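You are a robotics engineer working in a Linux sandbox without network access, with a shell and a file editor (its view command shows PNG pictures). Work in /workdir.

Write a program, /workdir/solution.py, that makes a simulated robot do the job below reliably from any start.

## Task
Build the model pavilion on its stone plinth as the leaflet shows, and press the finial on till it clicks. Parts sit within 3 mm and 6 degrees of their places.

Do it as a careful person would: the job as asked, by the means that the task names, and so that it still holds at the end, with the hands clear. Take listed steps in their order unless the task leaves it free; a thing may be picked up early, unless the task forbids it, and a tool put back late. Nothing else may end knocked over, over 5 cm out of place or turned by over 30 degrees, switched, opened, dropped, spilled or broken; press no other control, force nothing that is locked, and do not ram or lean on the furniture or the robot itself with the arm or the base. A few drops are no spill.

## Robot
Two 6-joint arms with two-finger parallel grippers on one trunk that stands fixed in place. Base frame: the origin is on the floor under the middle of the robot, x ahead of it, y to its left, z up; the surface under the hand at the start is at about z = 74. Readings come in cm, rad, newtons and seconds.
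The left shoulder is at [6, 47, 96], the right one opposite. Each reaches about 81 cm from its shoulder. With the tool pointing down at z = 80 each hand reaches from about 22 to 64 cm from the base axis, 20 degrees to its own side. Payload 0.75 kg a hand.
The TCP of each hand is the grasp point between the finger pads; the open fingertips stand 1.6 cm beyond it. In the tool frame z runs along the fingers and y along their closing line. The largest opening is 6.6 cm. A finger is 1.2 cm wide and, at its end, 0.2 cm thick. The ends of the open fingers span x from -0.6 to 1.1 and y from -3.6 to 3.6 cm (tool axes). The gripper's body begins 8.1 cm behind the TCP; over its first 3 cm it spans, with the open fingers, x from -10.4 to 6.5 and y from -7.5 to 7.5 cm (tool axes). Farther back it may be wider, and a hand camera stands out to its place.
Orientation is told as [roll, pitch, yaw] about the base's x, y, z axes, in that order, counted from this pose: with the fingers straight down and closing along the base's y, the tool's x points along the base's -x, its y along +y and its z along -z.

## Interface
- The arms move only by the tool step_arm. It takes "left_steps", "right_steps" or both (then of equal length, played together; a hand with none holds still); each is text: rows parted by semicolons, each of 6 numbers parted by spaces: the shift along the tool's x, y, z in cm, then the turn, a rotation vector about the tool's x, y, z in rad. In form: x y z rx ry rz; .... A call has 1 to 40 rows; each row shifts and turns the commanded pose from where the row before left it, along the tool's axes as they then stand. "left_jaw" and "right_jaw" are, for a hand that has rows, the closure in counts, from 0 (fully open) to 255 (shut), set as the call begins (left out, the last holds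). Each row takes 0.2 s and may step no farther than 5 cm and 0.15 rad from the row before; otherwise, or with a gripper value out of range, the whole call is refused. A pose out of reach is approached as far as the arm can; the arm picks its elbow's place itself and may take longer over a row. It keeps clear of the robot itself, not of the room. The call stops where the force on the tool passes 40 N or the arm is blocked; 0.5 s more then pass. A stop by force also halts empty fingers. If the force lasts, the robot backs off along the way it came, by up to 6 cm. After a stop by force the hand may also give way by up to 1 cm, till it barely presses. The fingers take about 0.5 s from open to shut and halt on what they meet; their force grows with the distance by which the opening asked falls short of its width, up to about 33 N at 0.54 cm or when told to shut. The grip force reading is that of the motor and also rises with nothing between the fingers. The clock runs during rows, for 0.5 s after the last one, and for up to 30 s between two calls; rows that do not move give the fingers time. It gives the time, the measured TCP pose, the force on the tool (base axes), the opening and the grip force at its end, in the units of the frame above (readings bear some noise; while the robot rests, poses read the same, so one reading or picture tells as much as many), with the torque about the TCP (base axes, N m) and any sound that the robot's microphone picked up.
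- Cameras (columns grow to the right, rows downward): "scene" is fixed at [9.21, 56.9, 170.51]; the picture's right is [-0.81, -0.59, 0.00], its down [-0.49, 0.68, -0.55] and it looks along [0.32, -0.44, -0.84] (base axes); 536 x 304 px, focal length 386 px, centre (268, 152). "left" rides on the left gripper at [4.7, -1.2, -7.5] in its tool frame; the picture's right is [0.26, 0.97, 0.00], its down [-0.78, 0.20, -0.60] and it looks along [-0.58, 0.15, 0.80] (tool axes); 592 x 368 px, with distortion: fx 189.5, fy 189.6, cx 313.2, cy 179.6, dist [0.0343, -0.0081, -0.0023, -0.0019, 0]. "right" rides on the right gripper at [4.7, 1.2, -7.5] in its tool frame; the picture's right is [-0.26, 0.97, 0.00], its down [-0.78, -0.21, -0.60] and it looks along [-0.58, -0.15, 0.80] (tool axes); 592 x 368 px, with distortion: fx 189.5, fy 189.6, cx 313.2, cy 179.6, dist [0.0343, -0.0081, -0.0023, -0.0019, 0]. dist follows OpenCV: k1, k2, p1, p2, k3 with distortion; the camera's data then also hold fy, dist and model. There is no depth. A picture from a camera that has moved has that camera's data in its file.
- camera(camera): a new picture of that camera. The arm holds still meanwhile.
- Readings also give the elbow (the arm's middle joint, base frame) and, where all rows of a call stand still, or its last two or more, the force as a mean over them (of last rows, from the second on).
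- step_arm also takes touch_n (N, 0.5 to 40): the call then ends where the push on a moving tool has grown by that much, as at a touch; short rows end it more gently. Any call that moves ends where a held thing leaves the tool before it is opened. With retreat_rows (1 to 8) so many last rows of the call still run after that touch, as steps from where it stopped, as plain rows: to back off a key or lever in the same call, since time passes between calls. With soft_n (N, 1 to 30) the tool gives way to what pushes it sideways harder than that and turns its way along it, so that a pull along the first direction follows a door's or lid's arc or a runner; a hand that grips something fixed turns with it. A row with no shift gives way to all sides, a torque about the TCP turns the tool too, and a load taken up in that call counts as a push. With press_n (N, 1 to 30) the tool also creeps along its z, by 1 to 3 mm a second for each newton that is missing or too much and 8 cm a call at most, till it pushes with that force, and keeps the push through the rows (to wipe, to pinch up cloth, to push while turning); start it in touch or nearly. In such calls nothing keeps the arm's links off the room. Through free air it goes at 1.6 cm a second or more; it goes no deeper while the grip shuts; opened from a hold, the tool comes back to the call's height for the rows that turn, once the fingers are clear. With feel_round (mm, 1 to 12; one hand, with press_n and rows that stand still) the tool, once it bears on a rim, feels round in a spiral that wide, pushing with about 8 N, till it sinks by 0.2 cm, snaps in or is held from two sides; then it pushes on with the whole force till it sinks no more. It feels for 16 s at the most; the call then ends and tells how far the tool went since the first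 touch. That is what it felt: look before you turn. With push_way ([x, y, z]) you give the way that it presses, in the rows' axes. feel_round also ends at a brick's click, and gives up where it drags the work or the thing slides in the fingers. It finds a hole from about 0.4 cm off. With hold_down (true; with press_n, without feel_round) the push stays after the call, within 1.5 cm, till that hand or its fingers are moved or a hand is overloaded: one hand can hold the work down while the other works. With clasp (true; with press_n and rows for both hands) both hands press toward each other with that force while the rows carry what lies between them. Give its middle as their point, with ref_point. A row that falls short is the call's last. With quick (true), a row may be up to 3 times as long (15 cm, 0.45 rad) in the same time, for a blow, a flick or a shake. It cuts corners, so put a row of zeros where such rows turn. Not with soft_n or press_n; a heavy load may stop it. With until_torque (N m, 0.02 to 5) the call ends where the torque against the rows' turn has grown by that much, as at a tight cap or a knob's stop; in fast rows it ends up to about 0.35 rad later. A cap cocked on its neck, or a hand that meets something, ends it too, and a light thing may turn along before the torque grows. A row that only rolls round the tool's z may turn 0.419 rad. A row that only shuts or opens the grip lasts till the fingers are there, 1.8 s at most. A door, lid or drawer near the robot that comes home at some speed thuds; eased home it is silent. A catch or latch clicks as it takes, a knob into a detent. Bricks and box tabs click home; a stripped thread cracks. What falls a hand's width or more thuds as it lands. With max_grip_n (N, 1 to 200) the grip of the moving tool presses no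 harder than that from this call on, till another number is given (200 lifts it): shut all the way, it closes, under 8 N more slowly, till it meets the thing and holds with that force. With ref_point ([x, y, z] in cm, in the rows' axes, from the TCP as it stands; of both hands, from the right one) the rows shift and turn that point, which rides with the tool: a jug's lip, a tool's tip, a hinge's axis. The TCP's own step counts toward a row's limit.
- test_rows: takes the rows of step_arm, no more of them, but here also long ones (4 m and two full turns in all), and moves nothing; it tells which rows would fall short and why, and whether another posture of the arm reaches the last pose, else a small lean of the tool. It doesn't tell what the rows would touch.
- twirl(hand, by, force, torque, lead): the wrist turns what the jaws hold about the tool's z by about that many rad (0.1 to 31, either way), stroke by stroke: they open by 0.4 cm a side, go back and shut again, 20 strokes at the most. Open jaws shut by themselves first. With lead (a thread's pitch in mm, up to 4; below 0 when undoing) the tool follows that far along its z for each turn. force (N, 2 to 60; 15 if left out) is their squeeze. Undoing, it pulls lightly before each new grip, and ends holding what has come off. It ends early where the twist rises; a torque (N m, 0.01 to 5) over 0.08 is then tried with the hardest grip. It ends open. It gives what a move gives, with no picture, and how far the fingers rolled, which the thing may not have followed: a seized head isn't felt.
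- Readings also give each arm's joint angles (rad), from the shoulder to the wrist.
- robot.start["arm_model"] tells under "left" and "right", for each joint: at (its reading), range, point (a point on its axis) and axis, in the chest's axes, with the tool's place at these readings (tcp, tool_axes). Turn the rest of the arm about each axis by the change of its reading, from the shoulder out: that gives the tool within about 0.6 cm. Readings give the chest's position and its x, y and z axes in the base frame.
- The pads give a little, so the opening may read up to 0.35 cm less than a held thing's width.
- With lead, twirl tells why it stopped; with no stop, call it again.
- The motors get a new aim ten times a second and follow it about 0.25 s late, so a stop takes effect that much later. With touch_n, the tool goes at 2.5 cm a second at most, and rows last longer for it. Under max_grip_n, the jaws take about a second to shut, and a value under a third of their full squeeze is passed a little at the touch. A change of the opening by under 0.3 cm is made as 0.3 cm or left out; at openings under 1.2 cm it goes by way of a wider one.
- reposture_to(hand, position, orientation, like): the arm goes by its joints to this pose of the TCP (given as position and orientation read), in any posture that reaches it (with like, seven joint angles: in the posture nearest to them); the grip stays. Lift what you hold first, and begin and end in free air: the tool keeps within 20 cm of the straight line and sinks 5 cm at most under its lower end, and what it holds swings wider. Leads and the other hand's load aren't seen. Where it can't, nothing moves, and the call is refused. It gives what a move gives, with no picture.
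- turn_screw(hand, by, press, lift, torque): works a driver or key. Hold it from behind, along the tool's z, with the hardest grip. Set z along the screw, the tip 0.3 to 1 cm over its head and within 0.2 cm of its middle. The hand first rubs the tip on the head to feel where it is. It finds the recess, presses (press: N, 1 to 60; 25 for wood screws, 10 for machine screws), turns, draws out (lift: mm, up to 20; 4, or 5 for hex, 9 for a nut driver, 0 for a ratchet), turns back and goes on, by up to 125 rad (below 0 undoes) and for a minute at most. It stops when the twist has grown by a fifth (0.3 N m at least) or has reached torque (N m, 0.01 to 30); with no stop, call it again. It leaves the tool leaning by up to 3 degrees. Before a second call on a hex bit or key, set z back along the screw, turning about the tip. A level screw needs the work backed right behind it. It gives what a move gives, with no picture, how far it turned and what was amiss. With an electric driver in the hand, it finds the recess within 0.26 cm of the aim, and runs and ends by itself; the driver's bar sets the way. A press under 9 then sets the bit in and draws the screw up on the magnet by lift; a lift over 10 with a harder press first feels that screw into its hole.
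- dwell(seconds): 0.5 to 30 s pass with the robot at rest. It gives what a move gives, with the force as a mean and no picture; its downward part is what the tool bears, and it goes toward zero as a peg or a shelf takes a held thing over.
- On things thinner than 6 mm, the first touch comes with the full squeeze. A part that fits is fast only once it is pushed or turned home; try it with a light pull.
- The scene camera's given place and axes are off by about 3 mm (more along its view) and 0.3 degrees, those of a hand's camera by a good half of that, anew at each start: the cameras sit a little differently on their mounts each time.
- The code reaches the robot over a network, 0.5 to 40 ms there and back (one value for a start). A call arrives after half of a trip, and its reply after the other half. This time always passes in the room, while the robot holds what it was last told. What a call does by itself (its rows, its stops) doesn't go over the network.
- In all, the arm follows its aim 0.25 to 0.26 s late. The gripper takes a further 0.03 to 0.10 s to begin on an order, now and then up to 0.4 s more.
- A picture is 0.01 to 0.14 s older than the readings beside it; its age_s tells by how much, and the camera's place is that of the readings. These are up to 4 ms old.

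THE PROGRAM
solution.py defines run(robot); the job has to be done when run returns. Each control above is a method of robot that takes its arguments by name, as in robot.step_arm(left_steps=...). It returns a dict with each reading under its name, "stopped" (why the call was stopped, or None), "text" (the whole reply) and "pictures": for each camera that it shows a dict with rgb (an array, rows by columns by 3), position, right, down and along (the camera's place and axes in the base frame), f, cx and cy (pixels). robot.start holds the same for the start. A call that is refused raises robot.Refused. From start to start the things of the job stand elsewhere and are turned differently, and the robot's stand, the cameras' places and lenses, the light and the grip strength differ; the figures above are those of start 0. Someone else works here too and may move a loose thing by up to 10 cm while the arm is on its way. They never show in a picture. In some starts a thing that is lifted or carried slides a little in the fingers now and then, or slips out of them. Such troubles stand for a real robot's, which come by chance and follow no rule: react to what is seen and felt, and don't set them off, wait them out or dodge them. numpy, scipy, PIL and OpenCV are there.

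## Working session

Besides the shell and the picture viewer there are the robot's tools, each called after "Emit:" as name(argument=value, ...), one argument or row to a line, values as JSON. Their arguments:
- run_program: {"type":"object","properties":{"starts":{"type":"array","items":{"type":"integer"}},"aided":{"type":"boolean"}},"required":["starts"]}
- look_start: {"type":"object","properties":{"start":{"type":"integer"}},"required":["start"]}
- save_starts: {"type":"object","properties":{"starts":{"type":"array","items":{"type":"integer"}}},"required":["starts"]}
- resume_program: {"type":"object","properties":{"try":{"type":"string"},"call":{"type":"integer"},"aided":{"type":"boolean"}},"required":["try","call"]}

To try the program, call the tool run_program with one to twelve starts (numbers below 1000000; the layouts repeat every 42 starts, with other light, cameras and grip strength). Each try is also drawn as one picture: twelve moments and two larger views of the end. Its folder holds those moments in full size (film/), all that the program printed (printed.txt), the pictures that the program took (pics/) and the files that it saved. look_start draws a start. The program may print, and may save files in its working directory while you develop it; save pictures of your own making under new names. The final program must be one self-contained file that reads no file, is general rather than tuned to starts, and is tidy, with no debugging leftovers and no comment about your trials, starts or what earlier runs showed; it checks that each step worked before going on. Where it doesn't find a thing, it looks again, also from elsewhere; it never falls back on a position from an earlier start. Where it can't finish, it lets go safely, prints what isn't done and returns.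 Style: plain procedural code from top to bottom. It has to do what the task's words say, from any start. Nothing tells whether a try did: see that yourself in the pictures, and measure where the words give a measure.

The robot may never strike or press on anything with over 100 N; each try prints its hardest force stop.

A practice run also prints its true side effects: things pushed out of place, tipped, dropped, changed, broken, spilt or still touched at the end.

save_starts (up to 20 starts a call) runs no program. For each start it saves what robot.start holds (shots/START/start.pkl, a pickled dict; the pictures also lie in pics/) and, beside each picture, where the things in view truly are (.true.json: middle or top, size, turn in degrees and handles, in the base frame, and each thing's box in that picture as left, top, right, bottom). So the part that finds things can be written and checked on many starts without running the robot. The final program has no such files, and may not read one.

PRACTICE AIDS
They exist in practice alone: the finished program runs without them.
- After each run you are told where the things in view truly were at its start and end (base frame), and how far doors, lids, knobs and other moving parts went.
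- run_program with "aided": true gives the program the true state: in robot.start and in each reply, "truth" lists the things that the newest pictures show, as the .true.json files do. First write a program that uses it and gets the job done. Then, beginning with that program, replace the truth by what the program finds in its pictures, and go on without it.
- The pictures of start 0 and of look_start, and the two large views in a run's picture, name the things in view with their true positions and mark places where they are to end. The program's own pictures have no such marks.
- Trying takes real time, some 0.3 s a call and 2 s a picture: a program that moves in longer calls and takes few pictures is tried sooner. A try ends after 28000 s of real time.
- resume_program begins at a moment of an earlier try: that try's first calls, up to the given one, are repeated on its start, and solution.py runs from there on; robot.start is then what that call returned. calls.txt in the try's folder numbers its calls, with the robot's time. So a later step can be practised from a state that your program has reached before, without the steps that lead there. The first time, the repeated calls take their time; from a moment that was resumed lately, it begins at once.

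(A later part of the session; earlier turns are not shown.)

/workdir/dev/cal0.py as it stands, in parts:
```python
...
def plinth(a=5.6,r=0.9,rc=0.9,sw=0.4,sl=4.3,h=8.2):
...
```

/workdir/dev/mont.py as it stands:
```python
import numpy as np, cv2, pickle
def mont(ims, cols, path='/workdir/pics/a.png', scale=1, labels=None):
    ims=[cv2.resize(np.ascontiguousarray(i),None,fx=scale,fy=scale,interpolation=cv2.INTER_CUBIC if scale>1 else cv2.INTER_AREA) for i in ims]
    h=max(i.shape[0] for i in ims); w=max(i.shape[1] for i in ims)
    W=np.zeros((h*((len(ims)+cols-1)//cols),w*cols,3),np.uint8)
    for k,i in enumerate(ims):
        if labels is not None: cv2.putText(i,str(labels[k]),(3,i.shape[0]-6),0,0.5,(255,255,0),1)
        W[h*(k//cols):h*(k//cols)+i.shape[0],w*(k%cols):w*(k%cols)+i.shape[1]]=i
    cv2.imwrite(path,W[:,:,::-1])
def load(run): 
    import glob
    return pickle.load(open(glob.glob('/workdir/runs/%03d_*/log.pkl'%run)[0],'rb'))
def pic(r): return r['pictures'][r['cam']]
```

View /workdir/pics/a.png

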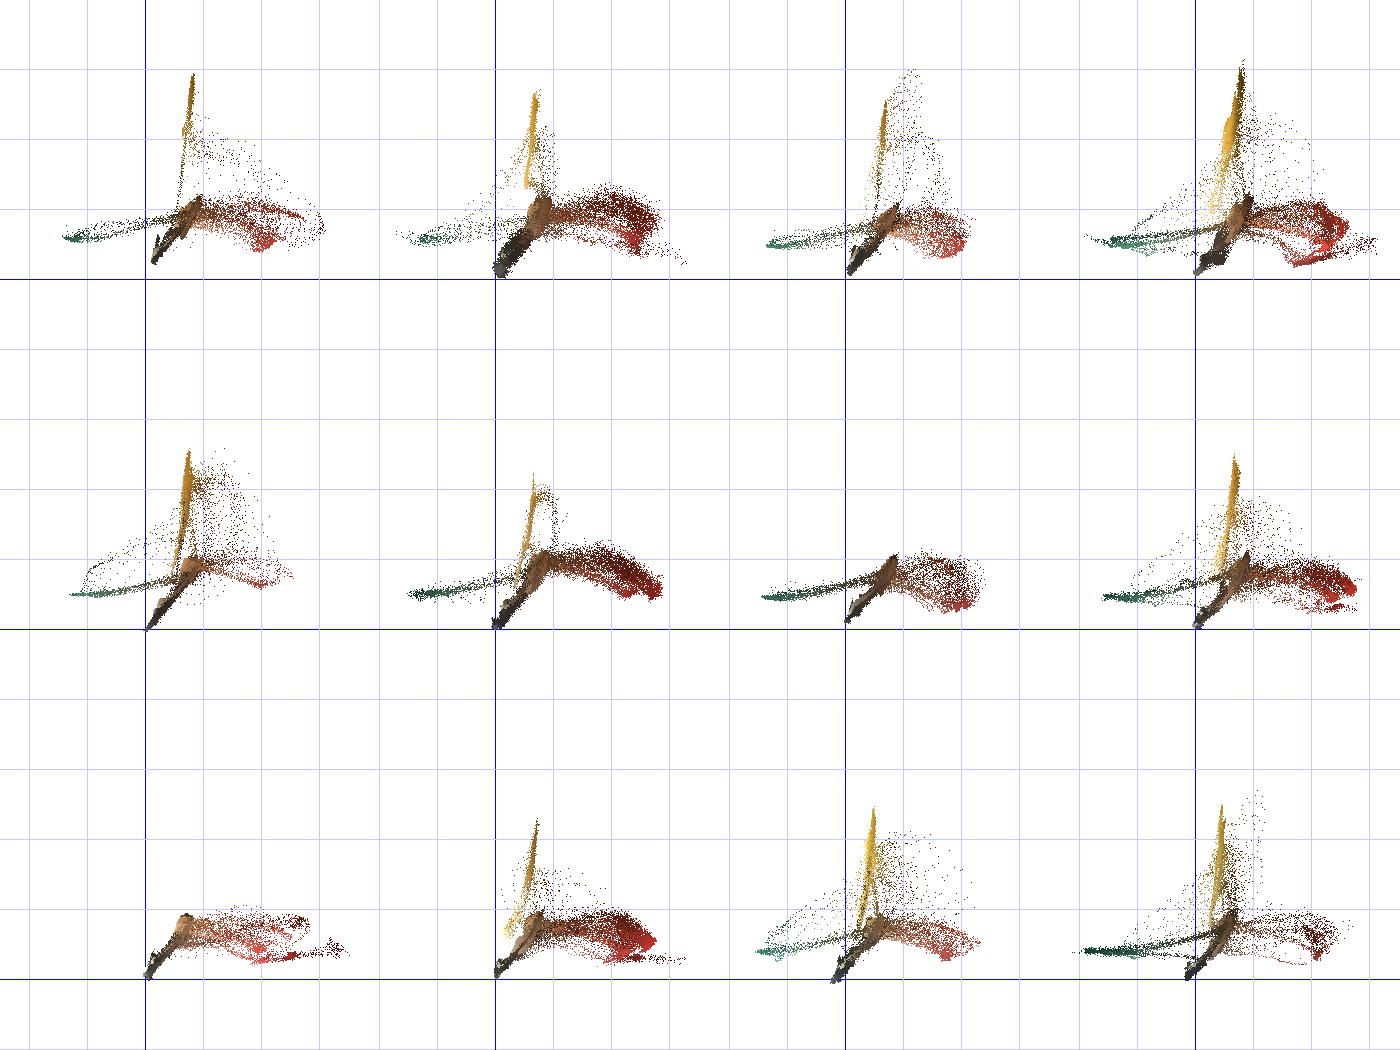

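```bash
mkdir -p /workdir/src; cd /workdir/src; cat > 10_head.py <<'EOF'
"""Builds the model pavilion on its plinth with two arms and their hand cameras.

Each arm is first calibrated against the plinth. Every part is then found by its colour and shape,
measured by fitting its edges in the pictures, gripped so that its place can be reached (by way of
the other hand if need be), measured again over its place, lowered in and checked.
Lengths are in cm, angles in rad, and poses are 4 x 4 matrices in the base frame.
"""
import cv2
import numpy as np
from scipy.optimize import least_squares
from scipy.spatial import ConvexHull
from scipy.spatial.transform import Rotation

HANDS = ('left', 'right')
OTHER = {'left': 'right', 'right': 'left'}
SIDE = {'left': 1, 'right': -1}
TABLE_Z = 74.0
X, Y, Z = np.eye(3)
QUARTER = np.pi / 2


# ---------------------------------------------------------------- poses

def shift(position):
    """The pose, or stack of poses, that shifts by position."""
    position = np.asarray(position, float)
    pose = np.tile(np.eye(4), position.shape[:-1] + (1, 1))
    pose[..., :3, 3] = position
    return pose


def spin(axis, angle):
    """The pose, or stack of poses, that turns about axis by angle."""
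    vector = np.multiply.outer(angle, axis)
    pose = shift(np.zeros(vector.shape))
    pose[..., :3, :3] = Rotation.from_rotvec(vector.reshape(-1, 3)).as_matrix().reshape(pose.shape[:-2] + (3, 3))
    return pose


def inverse(pose):
    return np.linalg.inv(pose)


def carry(pose, points):
    """Points given in the frame of pose, told in the outer frame."""
    return points @ np.swapaxes(pose[..., :3, :3], -1, -2) + pose[..., None, :3, 3]


def nudged(pose, step):
    """The pose shifted by step[:3] and turned about its own origin by step[3:]."""
    moved = pose.copy()
    moved[:3, :3] = Rotation.from_rotvec(step[3:]).as_matrix() @ pose[:3, :3]
    moved[:3, 3] += step[:3]
    return moved


def difference(goal, pose):
    """The step that nudges pose into goal."""
    turn = Rotation.from_matrix(goal[:3, :3] @ pose[:3, :3].T).as_rotvec()
    return np.r_[goal[:3, 3] - pose[:3, 3], turn]


def length(vectors):
    return np.linalg.norm(vectors, axis=-1)


def unit(vectors):
    return vectors / np.maximum(length(vectors), 1e-9)[..., None]


def ramp(values, low, high):
    return np.clip((values - low) / (high - low), 0, 1)


# ---------------------------------------------------------------- arm kinematics

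SHOULDER = {'left': np.array([6.0, 47.0, 96.0]), 'right': np.array([6.0, -47.0, 96.0])}
UPPER_ARM, FOREARM, HAND_LENGTH, ELBOW_OFFSET = 30.585, 30.0, 19.975, 0.19595
JOINT_SIGN = {'left': np.array([-1, 1, 1, -1, 1, -1]), 'right': np.ones(6)}
CAMERA_MOUNT = {'left': shift([4.68, -1.26, -7.6]) @ spin(np.array([-0.5451, -0.4180, 1.2624]), 1),
                'right': shift([4.71, 1.26, -7.5]) @ spin(np.array([-0.4475, -0.5824, 1.7567]), 1)}


def forward(joints):
    """The tool's pose relative to the shoulder."""
    waist, shoulder, elbow, roll, pitch, twist = np.moveaxis(joints, -1, 0)
    return (spin(Z, waist) @ spin(Y, shoulder + ELBOW_OFFSET) @ shift(UPPER_ARM * Z)
            @ spin(Y, elbow - ELBOW_OFFSET) @ shift(FOREARM * Z)
            @ spin(Z, roll) @ spin(Y, pitch) @ spin(Z, twist) @ shift(HAND_LENGTH * Z))


def backward(tool):
    """Joint angles for a tool pose relative to the shoulder; the arm is straight where it is too short."""
    wrist = tool[..., :3, 3] - HAND_LENGTH * tool[..., :3, 2]
    cosine = (length(wrist) ** 2 - UPPER_ARM ** 2 - FOREARM ** 2) / (2 * UPPER_ARM * FOREARM)
    bend = np.arccos(np.clip(cosine, -1, 1))
    waist = np.arctan2(wrist[..., 1], wrist[..., 0])
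    lean = (np.arctan2(length(wrist[..., :2]), wrist[..., 2])
            - np.arctan2(FOREARM * np.sin(bend), UPPER_ARM + FOREARM * np.cos(bend)))
    rest = spin(Y, -lean - bend) @ spin(Z, -waist) @ tool
    return np.stack([waist, lean - ELBOW_OFFSET, bend + ELBOW_OFFSET,
                     np.arctan2(rest[..., 1, 2], rest[..., 0, 2]), np.arccos(np.clip(rest[..., 2, 2], -1, 1)),
                     np.arctan2(rest[..., 2, 1], -rest[..., 2, 0])], -1)


def shoulder_pose(hand, errors):
    return nudged(shift(SHOULDER[hand]), errors[12:])


def true_tool(hand, errors, joints):
    """The tool's true pose at these joint readings; errors holds those of joints, camera mount and base."""
    return shoulder_pose(hand, errors) @ forward(joints + errors[:6])


def camera_mount(hand, errors):
    return nudged(CAMERA_MOUNT[hand], errors[6:12])


def tool_pose(arm, joints=None):
    return true_tool(arm['hand'], arm['errors'], arm['joints'] if joints is None else joints)


def joints_for(arm, tool):
    """The joint readings at which the tool truly has this pose."""
    return backward(inverse(shoulder_pose(arm['hand'], arm['errors'])) @ tool) - arm['errors'][:6]


EOF
cat > 20_solids.py <<'EOF'
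# ---------------------------------------------------------------- shapes

COLOURS = ('red', 'green', 'yellow', 'stone', 'tan')
CREASE, ROUND, RIM = range(3)


def square(half_x, half_y=None):
    return np.array([[1, 1], [-1, 1], [-1, -1], [1, -1]]) * [half_x, half_y or half_x]


def circle(radius, corners=24):
    angles = np.arange(corners) * 2 * np.pi / corners
    return radius * np.c_[np.cos(angles), np.sin(angles)]


def at_height(polygon, z):
    return np.c_[polygon, np.full(len(polygon), z)]


def edge_samples(start, end, face_a, face_b, sort, colour, rough):
    """Rows of: point, direction, the normals of both faces, sort, colour, and the model's roughness."""
    count = max(1, round(length(end - start) / max(0.3, length(end - start) / 24)))
    return [np.r_[start + (end - start) * (k + 0.5) / count, unit(end - start), face_a, face_b,
                  sort, COLOURS.index(colour), rough] for k in range(count)]


def solid(colour, points, rough=0.0):
    """The convex body around these points, with its faces and samples of its edges."""
    hull = ConvexHull(points)
    edges = []
    for a, (corners, neighbours) in enumerate(zip(hull.simplices, hull.neighbors)):
        for k, b in enumerate(neighbours):
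            face_a, face_b = hull.equations[a, :3], hull.equations[b, :3]
            if a < b and face_a @ face_b < 0.9999:
                start, end = points[np.delete(corners, k)]
                edges += edge_samples(start, end, face_a, face_b, ROUND if face_a @ face_b > 0.6 else CREASE,
                                      colour, rough)
    return {'colour': colour, 'points': points[hull.vertices], 'edges': np.array(edges),
            'faces': np.unique(hull.equations.round(6), axis=0)}


def prism(colour, polygon, bottom, top, rough=0.0):
    return solid(colour, np.r_[at_height(polygon, bottom), at_height(polygon, top)], rough)


def turned(colour, profile, rough=0.0):
    """A convex body of revolution from (height, radius) pairs."""
    return solid(colour, np.vstack([at_height(circle(radius), z) for z, radius in profile]), rough)


def rim(colour, polygon, z, facing=1):
    """Samples of the edge of an opening in a level face."""
    corners = at_height(polygon, z)
    return [row for start, end in zip(corners, np.roll(corners, -1, 0))
            for row in edge_samples(start, end, facing * Z, unit(np.cross(Z, end - start)), RIM, colour, 0.0)]


def inside(solids, points):
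    within = np.zeros(len(points), bool)
    for body in solids:
        within |= (points @ body['faces'][:, :3].T + body['faces'][:, 3]).max(1) < 0
    return within


def shape(solids, rims=(), edges=None):
    """A thing made of convex bodies: its outer edges, and the boxes that stand for it in planning."""
    if edges is None:
        edges = np.vstack([body['edges'] for body in solids])
        point, face_a, face_b = edges[:, 0:3], edges[:, 6:9], edges[:, 9:12]
        edges = edges[~inside(solids, point + 0.02 * face_a - 0.01 * face_b)
                      & ~inside(solids, point + 0.02 * face_b - 0.01 * face_a)]
    points = np.vstack([body['points'] for body in solids])
    middle = (points.min(0) + points.max(0)) / 2
    return {'solids': solids, 'edges': np.vstack([edges, *rims]), 'points': points, 'middle': middle,
            'radius': length(points - middle).max()}


EOF
cat > 40_vision.py <<'EOF'
# ---------------------------------------------------------------- pictures

FINGER = [np.array([[x, y, z] for z, half, thick in sections for x in (-half, half) for y in (0.0, thick)])
          for sections in ([(1.6, 0.6, 0.25), (-4.0, 2.0, 1.6)], [(-3.6, 2.0, 1.6), (-4.4, 2.6, 1.9), (-8.0, 2.0, 2.0)])]


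def project(view, points):
    """Pixel places of points, and whether they lie in the picture."""
    local = (points - view['pose'][:3, 3]) @ view['pose'][:3, :3]
    depth = np.maximum(local[..., 2], 0.2)
    x, y = local[..., 0] / depth, local[..., 1] / depth
    k1, k2, p1, p2 = view['distortion'][:4]
    spread = np.minimum(x * x + y * y, 4.0)
    gain = 1 + k1 * spread + k2 * spread ** 2
    near_x, near_y = np.clip(x, -2, 2), np.clip(y, -2, 2)
    bent = np.stack([x * gain + 2 * p1 * near_x * near_y + p2 * (spread + 2 * near_x ** 2),
                     y * gain + 2 * p2 * near_x * near_y + p1 * (spread + 2 * near_y ** 2)], -1)
    pixels = bent * view['focal'] + view['centre']
    return pixels, (local[..., 2] > 1) & ((pixels > 2) & (pixels < view['size'] - 3)).all(-1)


def sample(image, pixels):
    """The image at a two-dimensional array of pixel places."""
    return cv2.remap(image, pixels.astype(np.float32), None, cv2.INTER_LINEAR, borderMode=cv2.BORDER_REPLICATE)


def lens(picture):
    return {'focal': np.array([picture['f'], picture.get('fy', picture['f'])]),
            'centre': np.array([picture['cx'], picture['cy']]) - 0.5,
            'distortion': np.array(picture.get('dist', np.zeros(5))),
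            'size': np.array(picture['rgb'].shape[1::-1])}


def finger_mask(arm, width):
    """Where a hand's own fingers block its camera."""
    view = dict(arm['lens'], pose=camera_mount(arm['hand'], arm['errors']))
    mask = np.zeros(view['size'][::-1], np.uint8)
    for side in (1, -1):
        for corners in FINGER:
            pixels = project(view, (corners + Y * width / 2) * [1, side, 1])[0]
            cv2.fillConvexPoly(mask, cv2.convexHull(pixels.round().astype(np.int32)), 1)
    return cv2.dilate(mask, np.ones((7, 7), np.uint8)).astype(np.float32)


def make_view(picture, pose, blind=None):
    """A picture in linear light, with a map for each colour of how much each pixel has it."""
    light = (picture['rgb'].astype(np.float32) / 255) ** 2.2
    red, green, blue = np.moveaxis(np.log(cv2.GaussianBlur(light, (0, 0), 0.6) + 0.002), -1, 0)
    warm, golden = red - green, green - blue
    wood = (warm > 0.45) & (warm < 1.1) & (np.abs(golden - warm) < 0.3)
    bright = green - (np.median(green[wood]) if wood.sum() > 2000 else np.log(0.1))
    maps = [ramp(warm - 0.5 * golden, 0.65, 1.15),
            ramp(-warm, 0.1, 0.6) * ramp(golden, -0.15, 0.1),
            ramp(golden - warm, 0.4, 0.85) * ramp(warm, -0.05, 0.15),
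            ramp(-warm, -0.5, -0.3) * ramp(warm, -0.45, -0.25) * ramp(-golden, -1.0, -0.75) * ramp(bright, -0.3, 0.5),
            ramp(warm, 0.2, 0.35) * ramp(-warm, -1.2, -0.9) * ramp(warm - golden, -0.8, -0.5) * ramp(bright, 0.1, 0.7)]
    return dict(lens(picture), pose=pose, light=light, shade=green, maps=maps,
                blind=np.zeros(green.shape, np.float32) if blind is None else blind)


def in_sight(view, points):
    """Pixel places of points, and whether they lie in the picture and clear of the hand's own fingers."""
    pixels, shown = project(view, points)
    column, row = np.moveaxis(np.clip(pixels, 0, view['size'] - 1).astype(int), -1, 0)
    return pixels, shown & (view['blind'][row, column] == 0)


def first_hits(eye, points, things):
    """For rays from eye to points: how far along they first meet a thing (1 at the point), and its colour."""
    reach, colour = np.full(len(points), np.inf), np.full(len(points), -1)
    for thing in things:
        back = inverse(thing['pose'])
        start = back[:3, :3] @ eye + back[:3, 3]
        rays = (points - eye) @ back[:3, :3].T
        ways = unit(rays)
        for body in thing['shape']['solids']:
            middle = body['points'].mean(0)
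            near = np.flatnonzero(length(np.cross(ways, middle - start)) < length(body['points'] - middle).max())
            if len(near) == 0:
                continue
            slope = rays[near] @ body['faces'][:, :3].T + 1e-12
            crossing = -(body['faces'][:, :3] @ start + body['faces'][:, 3]) / slope
            enter = np.where(slope < 0, crossing, 0).max(1)
            hit = (enter < np.where(slope > 0, crossing, np.inf).min(1)) & (enter < reach[near])
            reach[near[hit]] = enter[hit]
            colour[near[hit]] = COLOURS.index(body['colour']) if body['colour'] in COLOURS else -1
    return reach, colour


def outline(view, thing, scene):
    """The samples of a thing's edges that this view should show, with their outward normals in the picture."""
    edges, pose, eye = thing['shape']['edges'], thing['pose'], view['pose'][:3, 3]
    points = carry(pose, edges[:, :3])
    along, face_a, face_b = (edges[:, k:k + 3] @ pose[:3, :3].T for k in (3, 6, 9))
    sort, colour = edges[:, 12].astype(int), edges[:, 13].astype(int)
    toward, distance = unit(eye - points), length(eye - points)
    front_a, front_b = (toward * face_a).sum(1), (toward * face_b).sum(1)
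    border = (sort != RIM) & (front_a * front_b < 0)
    pixels, shown = in_sight(view, points)
    shown &= border | ((sort == RIM) & (front_a > 0.25)) | ((sort == CREASE) & (np.minimum(front_a, front_b) > 0.2))
    keep = np.flatnonzero(shown)
    scale = distance[keep] / view['focal'][0]
    outward = np.where((sort == RIM)[:, None], face_b, face_a + face_b)[keep]
    across = unit(np.cross(along[keep], toward[keep]))
    across *= np.where((across * outward).sum(1) < 0, -1, 1)[:, None]
    step = across * scale[:, None]
    reach, met = first_hits(eye, np.r_[points[keep] - 1.0 * step, points[keep] + 2.5 * step], scene)
    gap = ((reach - 1).reshape(2, -1) * distance[keep])
    own, beyond = met.reshape(2, -1)
    slack = 0.5 + 8 * scale
    free = (gap.min(0) > -slack) & (own == colour[keep])
    run = unit(project(view, points[keep] + 0.01 * along[keep])[0] - pixels[keep])
    normals = np.c_[run[:, 1], -run[:, 0]]
    normals *= np.sign(((project(view, points[keep] + step)[0] - pixels[keep]) * normals).sum(1))[:, None]
    found = {'points': points[keep], 'pixels': pixels[keep], 'normals': normals, 'colour': colour[keep],
             'rim': sort[keep] == RIM, 'border': border[keep] & (beyond != colour[keep]),
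             'rough': edges[keep, 14] / scale, 'index': keep}
    return {name: values[free] for name, values in found.items()}


def match_edges(view, edges, span):
    """Looks up to span pixels to both sides of each edge sample; gives the offsets and which are sound."""
    count = len(edges['pixels'])
    if count == 0:
        return np.zeros(0), np.zeros(0, bool)
    steps = np.arange(-span - 4, span + 4.01, 0.5)
    places = edges['pixels'][:, None] + edges['normals'][:, None] * steps[:, None]
    sideways = (edges['normals'][:, ::-1] * [0.8, -0.8])[:, None]
    light = sum(sample(view['light'], places + k * sideways) for k in (-1, 0, 1)) / 3
    member = np.stack([sample(colour_map, places) for colour_map in view['maps']])[edges['colour'], np.arange(count)]
    shade = np.log(light.sum(2) + 0.01)
    member, shade = cv2.blur(member, (3, 1)), cv2.blur(shade, (3, 1))
    inner, outer = np.roll(member, 3, 1), np.roll(member, -3, 1)
    darker = np.roll(shade, 3, 1) - np.roll(shade, -3, 1)
    crease = 2 * np.minimum(np.abs(darker), 0.45) * np.minimum(inner, outer) * (span <= 3)
    score = np.where(edges['border'][:, None], inner - outer,
                     np.where(edges['rim'][:, None], np.tanh(1.5 * darker) * (0.5 + inner / 2), crease))
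    score = score * (np.abs(steps) <= span + 0.5) * (sample(view['blind'], places) < 0.5)
    best = (score - 0.2 * np.abs(steps) / span).argmax(1)
    rows = np.arange(count)
    contrast = light[rows, np.maximum(best - 4, 0)] - light[rows, np.minimum(best + 4, len(steps) - 1)]
    slope = ((np.roll(light, 1, 1) - np.roll(light, -1, 1)) * contrast[:, None]).sum(2)
    slope = cv2.GaussianBlur(slope, (5, 1), 1.0)
    peak = np.where(np.abs(np.arange(len(steps)) - best[:, None]) <= 3, slope, -np.inf).argmax(1)
    peak = np.clip(peak, 1, len(steps) - 2)
    before, top, after = slope[rows, peak - 1], slope[rows, peak], slope[rows, peak + 1]
    offsets = steps[peak] + 0.25 * np.clip((before - after) / np.minimum(before - 2 * top + after, -1e-12), -2, 2)
    return offsets, (score[rows, best] > 0.3) & (top >= np.maximum(before, after))


def fit(views, groups, scene, spans, view_slack):
    """Moves rigid groups of things, and the views, till the things' edges lie on those in the pictures.

    A group is (things, slack): slack is a 6 x 6 matrix whose columns are the steps by which the group
    may be off, about the origin of its first thing. view_slack tells the same of a camera as six figures.
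    Gives the information matrix of all steps, in units of their slack.
    """
    slacks = [slack for _, slack in groups] + [np.diag(view_slack)] * len(views)
    total = np.zeros(6 * len(slacks))
    for span in spans:
        blocks, misses, spreads = [np.zeros((0, len(total)))], [[]], [[]]
        for v, view in enumerate(views, len(groups)):
            for g, (things, slack) in enumerate(groups):
                for thing in things:
                    edges = outline(view, thing, scene)
                    offsets, sound = match_edges(view, edges, span)
                    points, pixels, normals = (edges[name][sound] for name in ('points', 'pixels', 'normals'))
                    pull = np.stack([((project(view, points + 0.001 * axis)[0] - pixels) * normals).sum(1) / 0.001
                                     for axis in np.eye(3)], 1)
                    block = np.zeros((len(points), len(total)))
                    block[:, 6 * g:6 * g + 6] = np.c_[pull, np.cross(points - things[0]['pose'][:3, 3], pull)] @ slack
                    block[:, 6 * v:6 * v + 6] = -np.c_[pull, np.cross(points - view['pose'][:3, 3], pull)] @ slacks[v]
                    blocks.append(block)
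                    misses.append(offsets[sound])
                    spreads.append(np.hypot(0.15 + 0.15 * span, edges['rough'][sound]))
        spread = np.concatenate(spreads)
        jacobian, miss = np.vstack(blocks) / spread[:, None], np.concatenate(misses) / spread
        step = np.zeros(len(total))
        for softness in (4, 2, 1.4, 1, 1):
            weight = 1 / (1 + ((miss - jacobian @ step) / softness / 1.5) ** 2) ** 2
            information = (jacobian.T * weight) @ jacobian
            step = np.linalg.solve(information + np.eye(len(total)), (jacobian.T * weight) @ miss - total)
        total += step
        moves = [slack @ part for slack, part in zip(slacks, step.reshape(-1, 6))]
        for (things, _), move in zip(groups, moves):
            motion = nudged(things[0]['pose'], move) @ inverse(things[0]['pose'])
            for thing in things:
                thing['pose'] = motion @ thing['pose']
        for view, move in zip(views, moves[len(groups):]):
            view['pose'] = nudged(view['pose'], move)
    return information


def agreement(views, thing, scene, within=1.0):
    """The share of a thing's borders and rims that the views show where they should be, and their number."""
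    good = count = 0
    for view in views:
        edges = outline(view, thing, scene)
        offsets, sound = match_edges(view, edges, 3)
        telling = edges['border'] | edges['rim']
        good += (telling & sound & (np.abs(offsets) < within + edges['rough'])).sum()
        count += telling.sum()
    return good / max(count, 12), count


EOF
cd ../dev; cat > lab.py <<'EOF'
import sys,glob,pickle,time,os
sys.path.insert(0,'/workdir/dev')
from mont import *
for f in sorted(glob.glob('/workdir/src/[0-9]*.py')): exec(compile(open(f).read(),f,'exec'))
np.set_printoptions(linewidth=200,suppress=True,precision=3)
def read_joints(r,h):
    T=shift(np.array(r[h+'_position'])-SHOULDER[h]); T[:3,:3]=Rotation.from_euler('xyz',r[h+'_orientation']).as_matrix()@np.diag([-1.,1,-1])
    return backward(T)
X14=pickle.load(open('/workdir/dev/X14.pkl','rb'))
def oldview(r):
    h=r['cam']; p=pic(r); arm={'hand':h,'errors':X14[h],'joints':read_joints(r['read'],h),'lens':lens(p)}
    v=make_view(p,tool_pose(arm)@camera_mount(h,X14[h]),finger_mask(arm,r['read'][h+'_width'])); v['rgb']=p['rgb']; v['arm']=arm
    return v
def overlay(v,things,scene=None,size=(440,330),match=True,zoom=None,at=None):
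    scene=scene or things
    rgb=(255*np.clip(v['light'],0,1)**(1/2.2)).astype(np.uint8)
    P,ok=project(v,carry(things[0]['pose'],things[0]['shape']['points']) if at is None else at)
    P=np.clip(P,0,v['size']); lo,hi=P.min(0)-8,P.max(0)+8; c=(lo+hi)/2; k=zoom or min(7,(np.array(size)/(hi-lo)).min())
    o=np.array(size)/2-k*c
    im=cv2.warpAffine(rgb,np.c_[k*np.eye(2),o],size,flags=cv2.INTER_CUBIC)
    for t in things:
        e=outline(v,t,scene); off,s=match_edges(v,e,3)
        for p,b,r,d,g in zip(e['pixels'],e['border'],e['rim'],off,s):
            col=((0,255,255) if b or r else (60,60,255)) if g and abs(d)<1 else ((255,0,255) if b or r else (160,160,160))
            cv2.circle(im,tuple((16*(k*p+o)).astype(int)),16,col,-1,cv2.LINE_AA,4)
    return im
def ray(v,uv):
    K=np.array([[v['focal'][0],0,v['centre'][0]],[0,v['focal'][1],v['centre'][1]],[0,0,1]])
    n=cv2.undistortPoints(np.array(uv,float).reshape(-1,1,2),K,v['distortion']).ravel()
    return unit(v['pose'][:3,:3]@np.r_[n,1])
def tri(obs):
    A=0;b=0
    for v,uv in obs:
        d=ray(v,uv); M=np.eye(3)-np.outer(d,d); A=A+M; b=b+M@v['pose'][:3,3]
    return np.linalg.solve(A,b)
def measure(views,build,par,poses,extra=(),slack=(.3,.3,.02,.002,.002,.05),its=6,sd=0.3,vs=(.04,.04,.04,.002,.002,.002)):
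    """joint fit of shape parameters, poses and views"""
    names=list(par); x=np.array([par[n] for n in names],float); x0=x.copy()
    things=[{'shape':build(**par),'pose':p} for p in poses]; scene=things+list(extra)
    fit(views,[([t],np.diag(slack)) for t in things],scene,(10,6,4),vs)
    n=len(x); N=n+6*len(things)+6*len(views); tot=np.zeros(N)
    from scipy.spatial import cKDTree
    for it in range(its):
        span=[6,4,3,3,2,2,2,2,2,2][it]; sh=build(**dict(zip(names,x)))
        for t in things: t['shape']=sh
        D=[]
        key=lambda E:np.c_[E[:,:3],E[:,6:9]+E[:,9:12]]
        for k in range(n):
            E2=build(**dict(zip(names,x+1e-3*np.eye(n)[k])))['edges']; d,i=cKDTree(key(E2)).query(key(sh['edges']))
            D.append(np.where((d<0.02)[:,None],(E2[i,:3]-sh['edges'][:,:3])/1e-3,0))
        D=np.array(D); Js=[];ms=[]
        for vi,v in enumerate(views):
            for ti,t in enumerate(things):
                e=outline(v,t,scene); off,s=match_edges(v,e,span); P=e['points'][s]
                pull=np.stack([((project(v,P+0.001*a)[0]-e['pixels'][s])*e['normals'][s]).sum(1)/0.001 for a in np.eye(3)],1)
                J=np.zeros((len(P),N)); J[:,:n]=np.einsum('kij,ij->ik',D[:,e['index'][s]]@t['pose'][:3,:3].T,pull)*sd
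                J[:,n+6*ti:n+6*ti+6]=np.c_[pull,np.cross(P-t['pose'][:3,3],pull)]*slack
                o=n+6*len(things)+6*vi; J[:,o:o+6]=-np.c_[pull,np.cross(P-v['pose'][:3,3],pull)]*vs
                Js.append(J);ms.append(off[s])
        sp=.15+.15*span; J=np.vstack(Js)/sp; m=np.concatenate(ms)/sp; st=np.zeros(N)
        for soft in (6,3,2,2):
            w=1/(1+((m-J@st)/soft)**2); H=(J.T*w)@J+np.eye(N); st=np.linalg.solve(H,(J.T*w)@m-tot)
        tot+=st; x=x+st[:n]*sd
        for ti,t in enumerate(things): t['pose']=nudged(t['pose'],st[n+6*ti:n+6*ti+6]*slack)
        for vi,v in enumerate(views): o=n+6*len(things)+6*vi; v['pose']=nudged(v['pose'],st[o:o+6]*vs)
    er=np.sqrt(np.diag(np.linalg.inv(H)))[:n]*sd
    print(', '.join('%s=%.3f(%.3f)'%a for a in zip(names,x,er)),'med px %.2f'%(np.median(abs(m-J@st))*sp),'agree',[round(float(agreement(views,t,scene)[0]),2) for t in things],things[0]['pose'][:3,3])
    return things
def place_at(x,y,z,yaw): return shift([x,y,z])@spin(Z,np.radians(yaw))
EOF
cat > m1.py <<'EOF'
from lab import *
L=load(11)+load(6)
V=lambda *tags:[oldview(r) for r in L if r['tag'] in tags]
ims=[]
def rack(a,b,h): return shape([prism('tan',square(a,b),0,h)])
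def col(r,h,pr,ph,tr,H): return shape([prism('red',circle(r),0,h),turned('tan',[(h,pr),(ph,pr),(H,tr)])])
def rail(a,b,h): return shape([prism('red',square(a,b),0,h)])
cols=[{'shape':col(.78,10.2,.4,11.2,.25,11.5),'pose':place_at(x,y,74.5,0)} for x,y in [(32.5,28.8),(32.9,23.2),(26.9,28.4),(27.3,22.8)]]
rails=[{'shape':rail(4.2,.3,4.2),'pose':place_at(x,y,75,4)} for x,y in [(31.2,8.8),(30.8,13.3),(30.5,17.8)]]
v=V('col','rail')
R=measure(v,rack,dict(a=5.5,b=12.5,h=2),[place_at(30.5,18.7,74,4)],cols+rails,sd=1,slack=(1,1,.01,.001,.001,.05)); ims+=[overlay(v[i],R,R+cols+rails) for i in (0,16)]
T=measure(v,col,dict(r=.78,h=10.2,pr=.4,ph=11.2,tr=.25,H=11.5),[c['pose'] for c in cols],R+rails); ims+=[overlay(v[i],T,R+T+rails,at=np.array([[32.5,28.8,85]])) for i in (1,3)]
T=measure(v,rail,dict(a=4.2,b=.3,h=4.2),[c['pose'] for c in rails],R+cols); ims+=[overlay(v[i],T,R+T+cols) for i in (9,11)]
def beam(l,w,h,n,d,r): return shape([prism('green',square(l,w),0,d),prism('green',square(5.5-n,w),0,h)]+[prism('green',square((l-5.5-n)/2,w)+[s*(l+5.5+n)/2,0],0,h) for s in (1,-1)],[rim('green',circle(r,16)+[s*5.5,0],z,f) for s in (1,-1) for z,f in ((d,1),(0,-1))])
v=V('beam','beam0'); T=measure(v,beam,dict(l=7.6,w=.8,h=1.4,n=.85,d=.7,r=.45),[place_at(36.2,38.4,74,-43)]); ims+=[overlay(v[i],T) for i in (1,)]
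def table(r,R,h,H): return shape([prism('stone',circle(r),0,h),prism('stone',circle(R),h,H)])
v=V('table'); T=measure(v,table,dict(r=1,R=1.9,h=3,H=3.9),[place_at(61.7,19.3,74,0)]); ims+=[overlay(v[i],T) for i in (1,3)]
mont(ims,3)
EOF
time python3 m1.py
```

```text
a=5.404(0.005), b=11.975(0.008), h=1.801(0.008) med px 0.09 agree [0.71] [30.595 18.919 74.018]
r=0.795(0.001), h=10.210(0.017), pr=0.338(0.002), ph=11.339(0.017), tr=0.213(0.002), H=11.535(0.016) med px 0.21 agree [0.82, 0.8, 0.79, 0.73] [32.754 28.944 74.487]
a=4.157(0.004), b=0.288(0.001), h=4.205(0.018) med px 0.28 agree [0.81, 0.79, 0.8] [31.258  8.946 74.972]
l=7.576(0.004), w=0.782(0.001), h=1.407(0.004), n=0.876(0.002), d=0.709(0.004), r=0.436(0.002) med px 0.18 agree [0.85] [36.45  38.543 74.024]
r=1.004(0.004), R=1.904(0.003), h=2.896(0.010), H=3.803(0.010) med px 0.11 agree [0.89] [61.995 19.193 73.987]
real	0m15.340s
user	0m18.626s
sys	0m0.923s
```

View /workdir/pics/a.png

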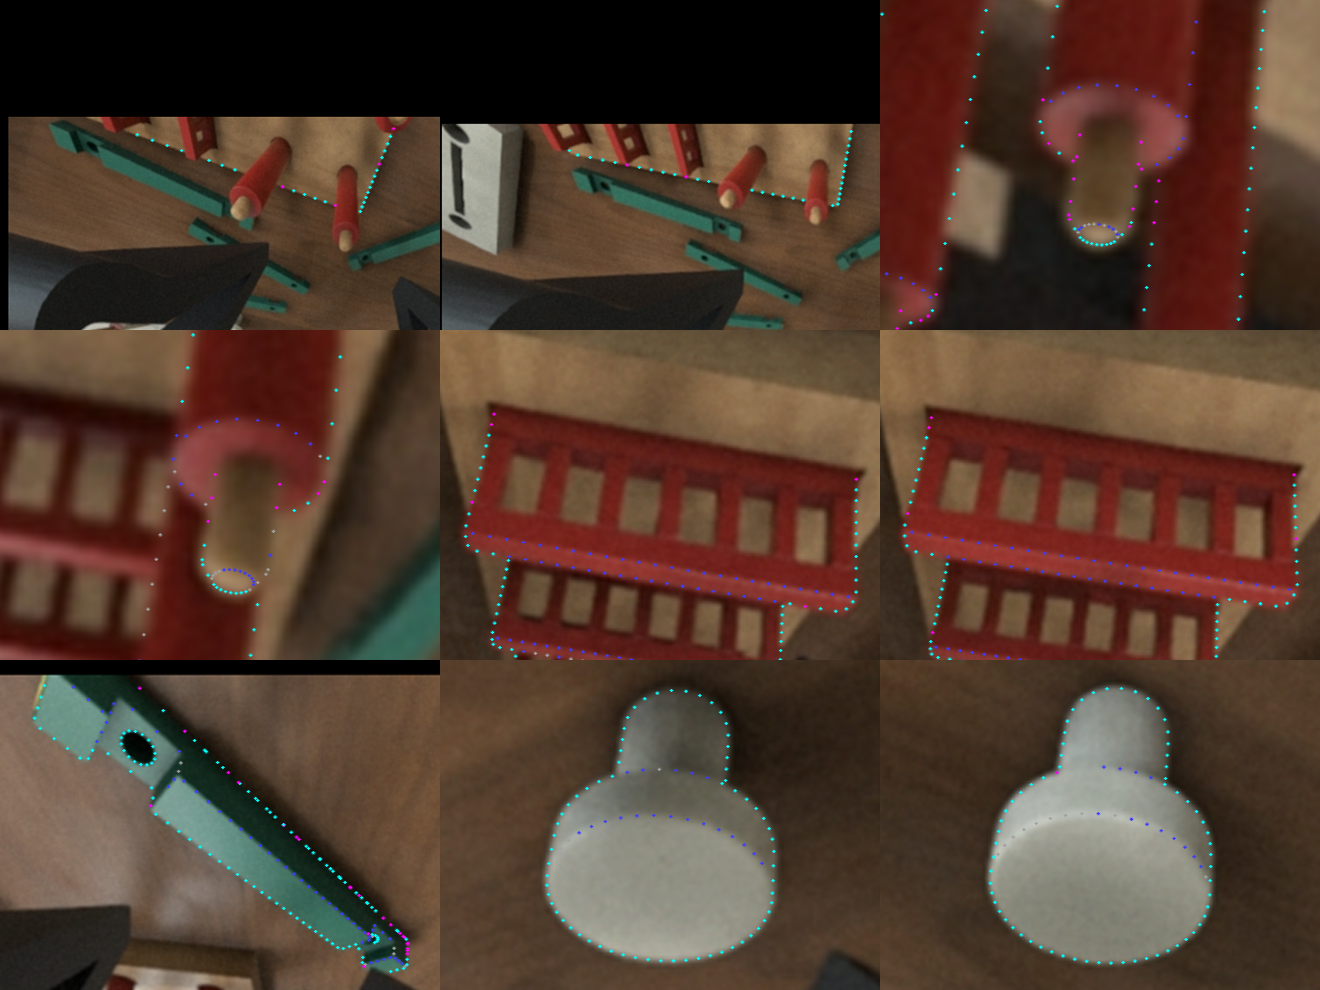

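```bash
cd /workdir/dev; cat > m2.py <<'EOF'
from lab import *
L=load(11)+load(6)
V=lambda *tags:[oldview(r) for r in L if r['tag'] in tags]
ims=[]
def eaves(e,z0,lift,top,zt):
    t=np.linspace(-1,1,25); line=np.c_[np.full(25,e),e*t,z0+lift*np.abs(t)**3]
    rows=[]
    for k in range(4):
        T=spin(Z,k*QUARTER); P=carry(T,line)
        for a,b in zip(P,P[1:]): rows+=edge_samples(a,b,Z,T[:3,0],RIM,'yellow',0.05)[:1]
    return rows
def big(e,z0,lift,c,cb,H,r):
    col=prism('green',square(c),cb,H)
    body=solid('yellow',np.r_[at_height(square(e),z0),at_height(square(e),z0-.05),at_height(square(2.6),3.2)])
    return shape([col,body],[rim('green',square(r),H),eaves(e,z0,lift,0,0)],col['edges'][col['edges'][:,2]>cb+0.1])
v=V('big'); T=measure(v,big,dict(e=8.6,z0=1.2,lift=.6,c=2.6,cb=4.1,H=5.2,r=2.15),[place_at(44.9,-33.4,74,2)]); ims+=[overlay(v[i],T) for i in (1,3,5)]
def small(e,z0,lift,c,h,pr,H):
    col=prism('green',circle(c),3,h); peg=turned('tan',[(h,pr),(H-.18,pr),(H,pr-.13)])
    body=solid('yellow',np.r_[at_height(square(e),z0),at_height(square(e),z0-.05),at_height(square(.8),3.0)])
    return shape([col,body,peg],[eaves(e,z0,lift,0,0)],shape([col,peg])['edges'][shape([col,peg])['edges'][:,2]>3.5])
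v=V('small'); T=measure(v,small,dict(e=5,z0=1.2,lift=.4,c=1.1,h=4.4,pr=.35,H=5.4),[place_at(24.5,-34.1,74,11)]); ims+=[overlay(v[i],T) for i in (1,3,5)]
def lan(a,H,r): return shape([prism('red',square(a),0,H)],[rim('red',square(r),H)])
v=V('lantern'); T=measure(v,lan,dict(a=2.1,H=3.8,r=1.75),[place_at(22.8,-44.3,74,4)]); ims+=[overlay(v[i],T) for i in (1,)]
def fin(r0,r1,z1,z2,z3,r3,r4,z4,H): return shape([turned('yellow',[(0,r0),(z1,r1),(z2,r1),(z3,r3)]),turned('yellow',[(z3,r3),(z4-.15,r4),(z4+.15,r4),(H,.05)])],[rim('yellow',circle(.36,12),0,-1)])
v=V('finial')[:8]; T=measure(v,fin,dict(r0=.8,r1=1.15,z1=.5,z2=1.3,z3=2,r3=.4,r4=.65,z4=2.6,H=3.5),[place_at(40.1,-55.9,75.15,-44)@spin(Y,QUARTER)@shift([0,0,-1.75])],slack=(.3,.3,.1,.1,.1,.2),its=9); ims+=[overlay(v[i],T) for i in range(5)]
print(T[0]['pose'])
mont(ims,4)
EOF
time python3 m2.py
```

```text
e=8.657(0.011), z0=1.231(0.033), lift=0.841(0.038), c=2.556(0.003), cb=4.100(0.300), H=5.203(0.028), r=2.128(0.003) med px 0.13 agree [0.93] [ 44.628 -33.351  74.137]
e=5.085(0.008), z0=1.090(0.033), lift=0.513(0.018), c=1.169(0.003), h=4.432(0.029), pr=0.337(0.002), H=5.278(0.028) med px 0.21 agree [0.91] [ 24.448 -34.058  74.288]
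a=2.099(0.003), H=3.680(0.010), r=1.779(0.003) med px 0.12 agree [0.78] [ 22.558 -44.192  73.984]
r0=0.882(0.008), r1=1.144(0.005), z1=0.392(0.016), z2=1.261(0.013), z3=1.929(0.018), r3=0.472(0.015), r4=0.665(0.007), z4=2.422(0.017), H=3.491(0.009) med px 0.25 agree [0.65] [ 38.644 -54.62   75.141]
[[ -0.057   0.694   0.717  38.644]
 [ -0.053   0.715  -0.697 -54.62 ]
 [ -0.997  -0.078  -0.004  75.141]
 [  0.      0.      0.      1.   ]]
real	0m10.318s
user	0m12.631s
sys	0m0.631s
```

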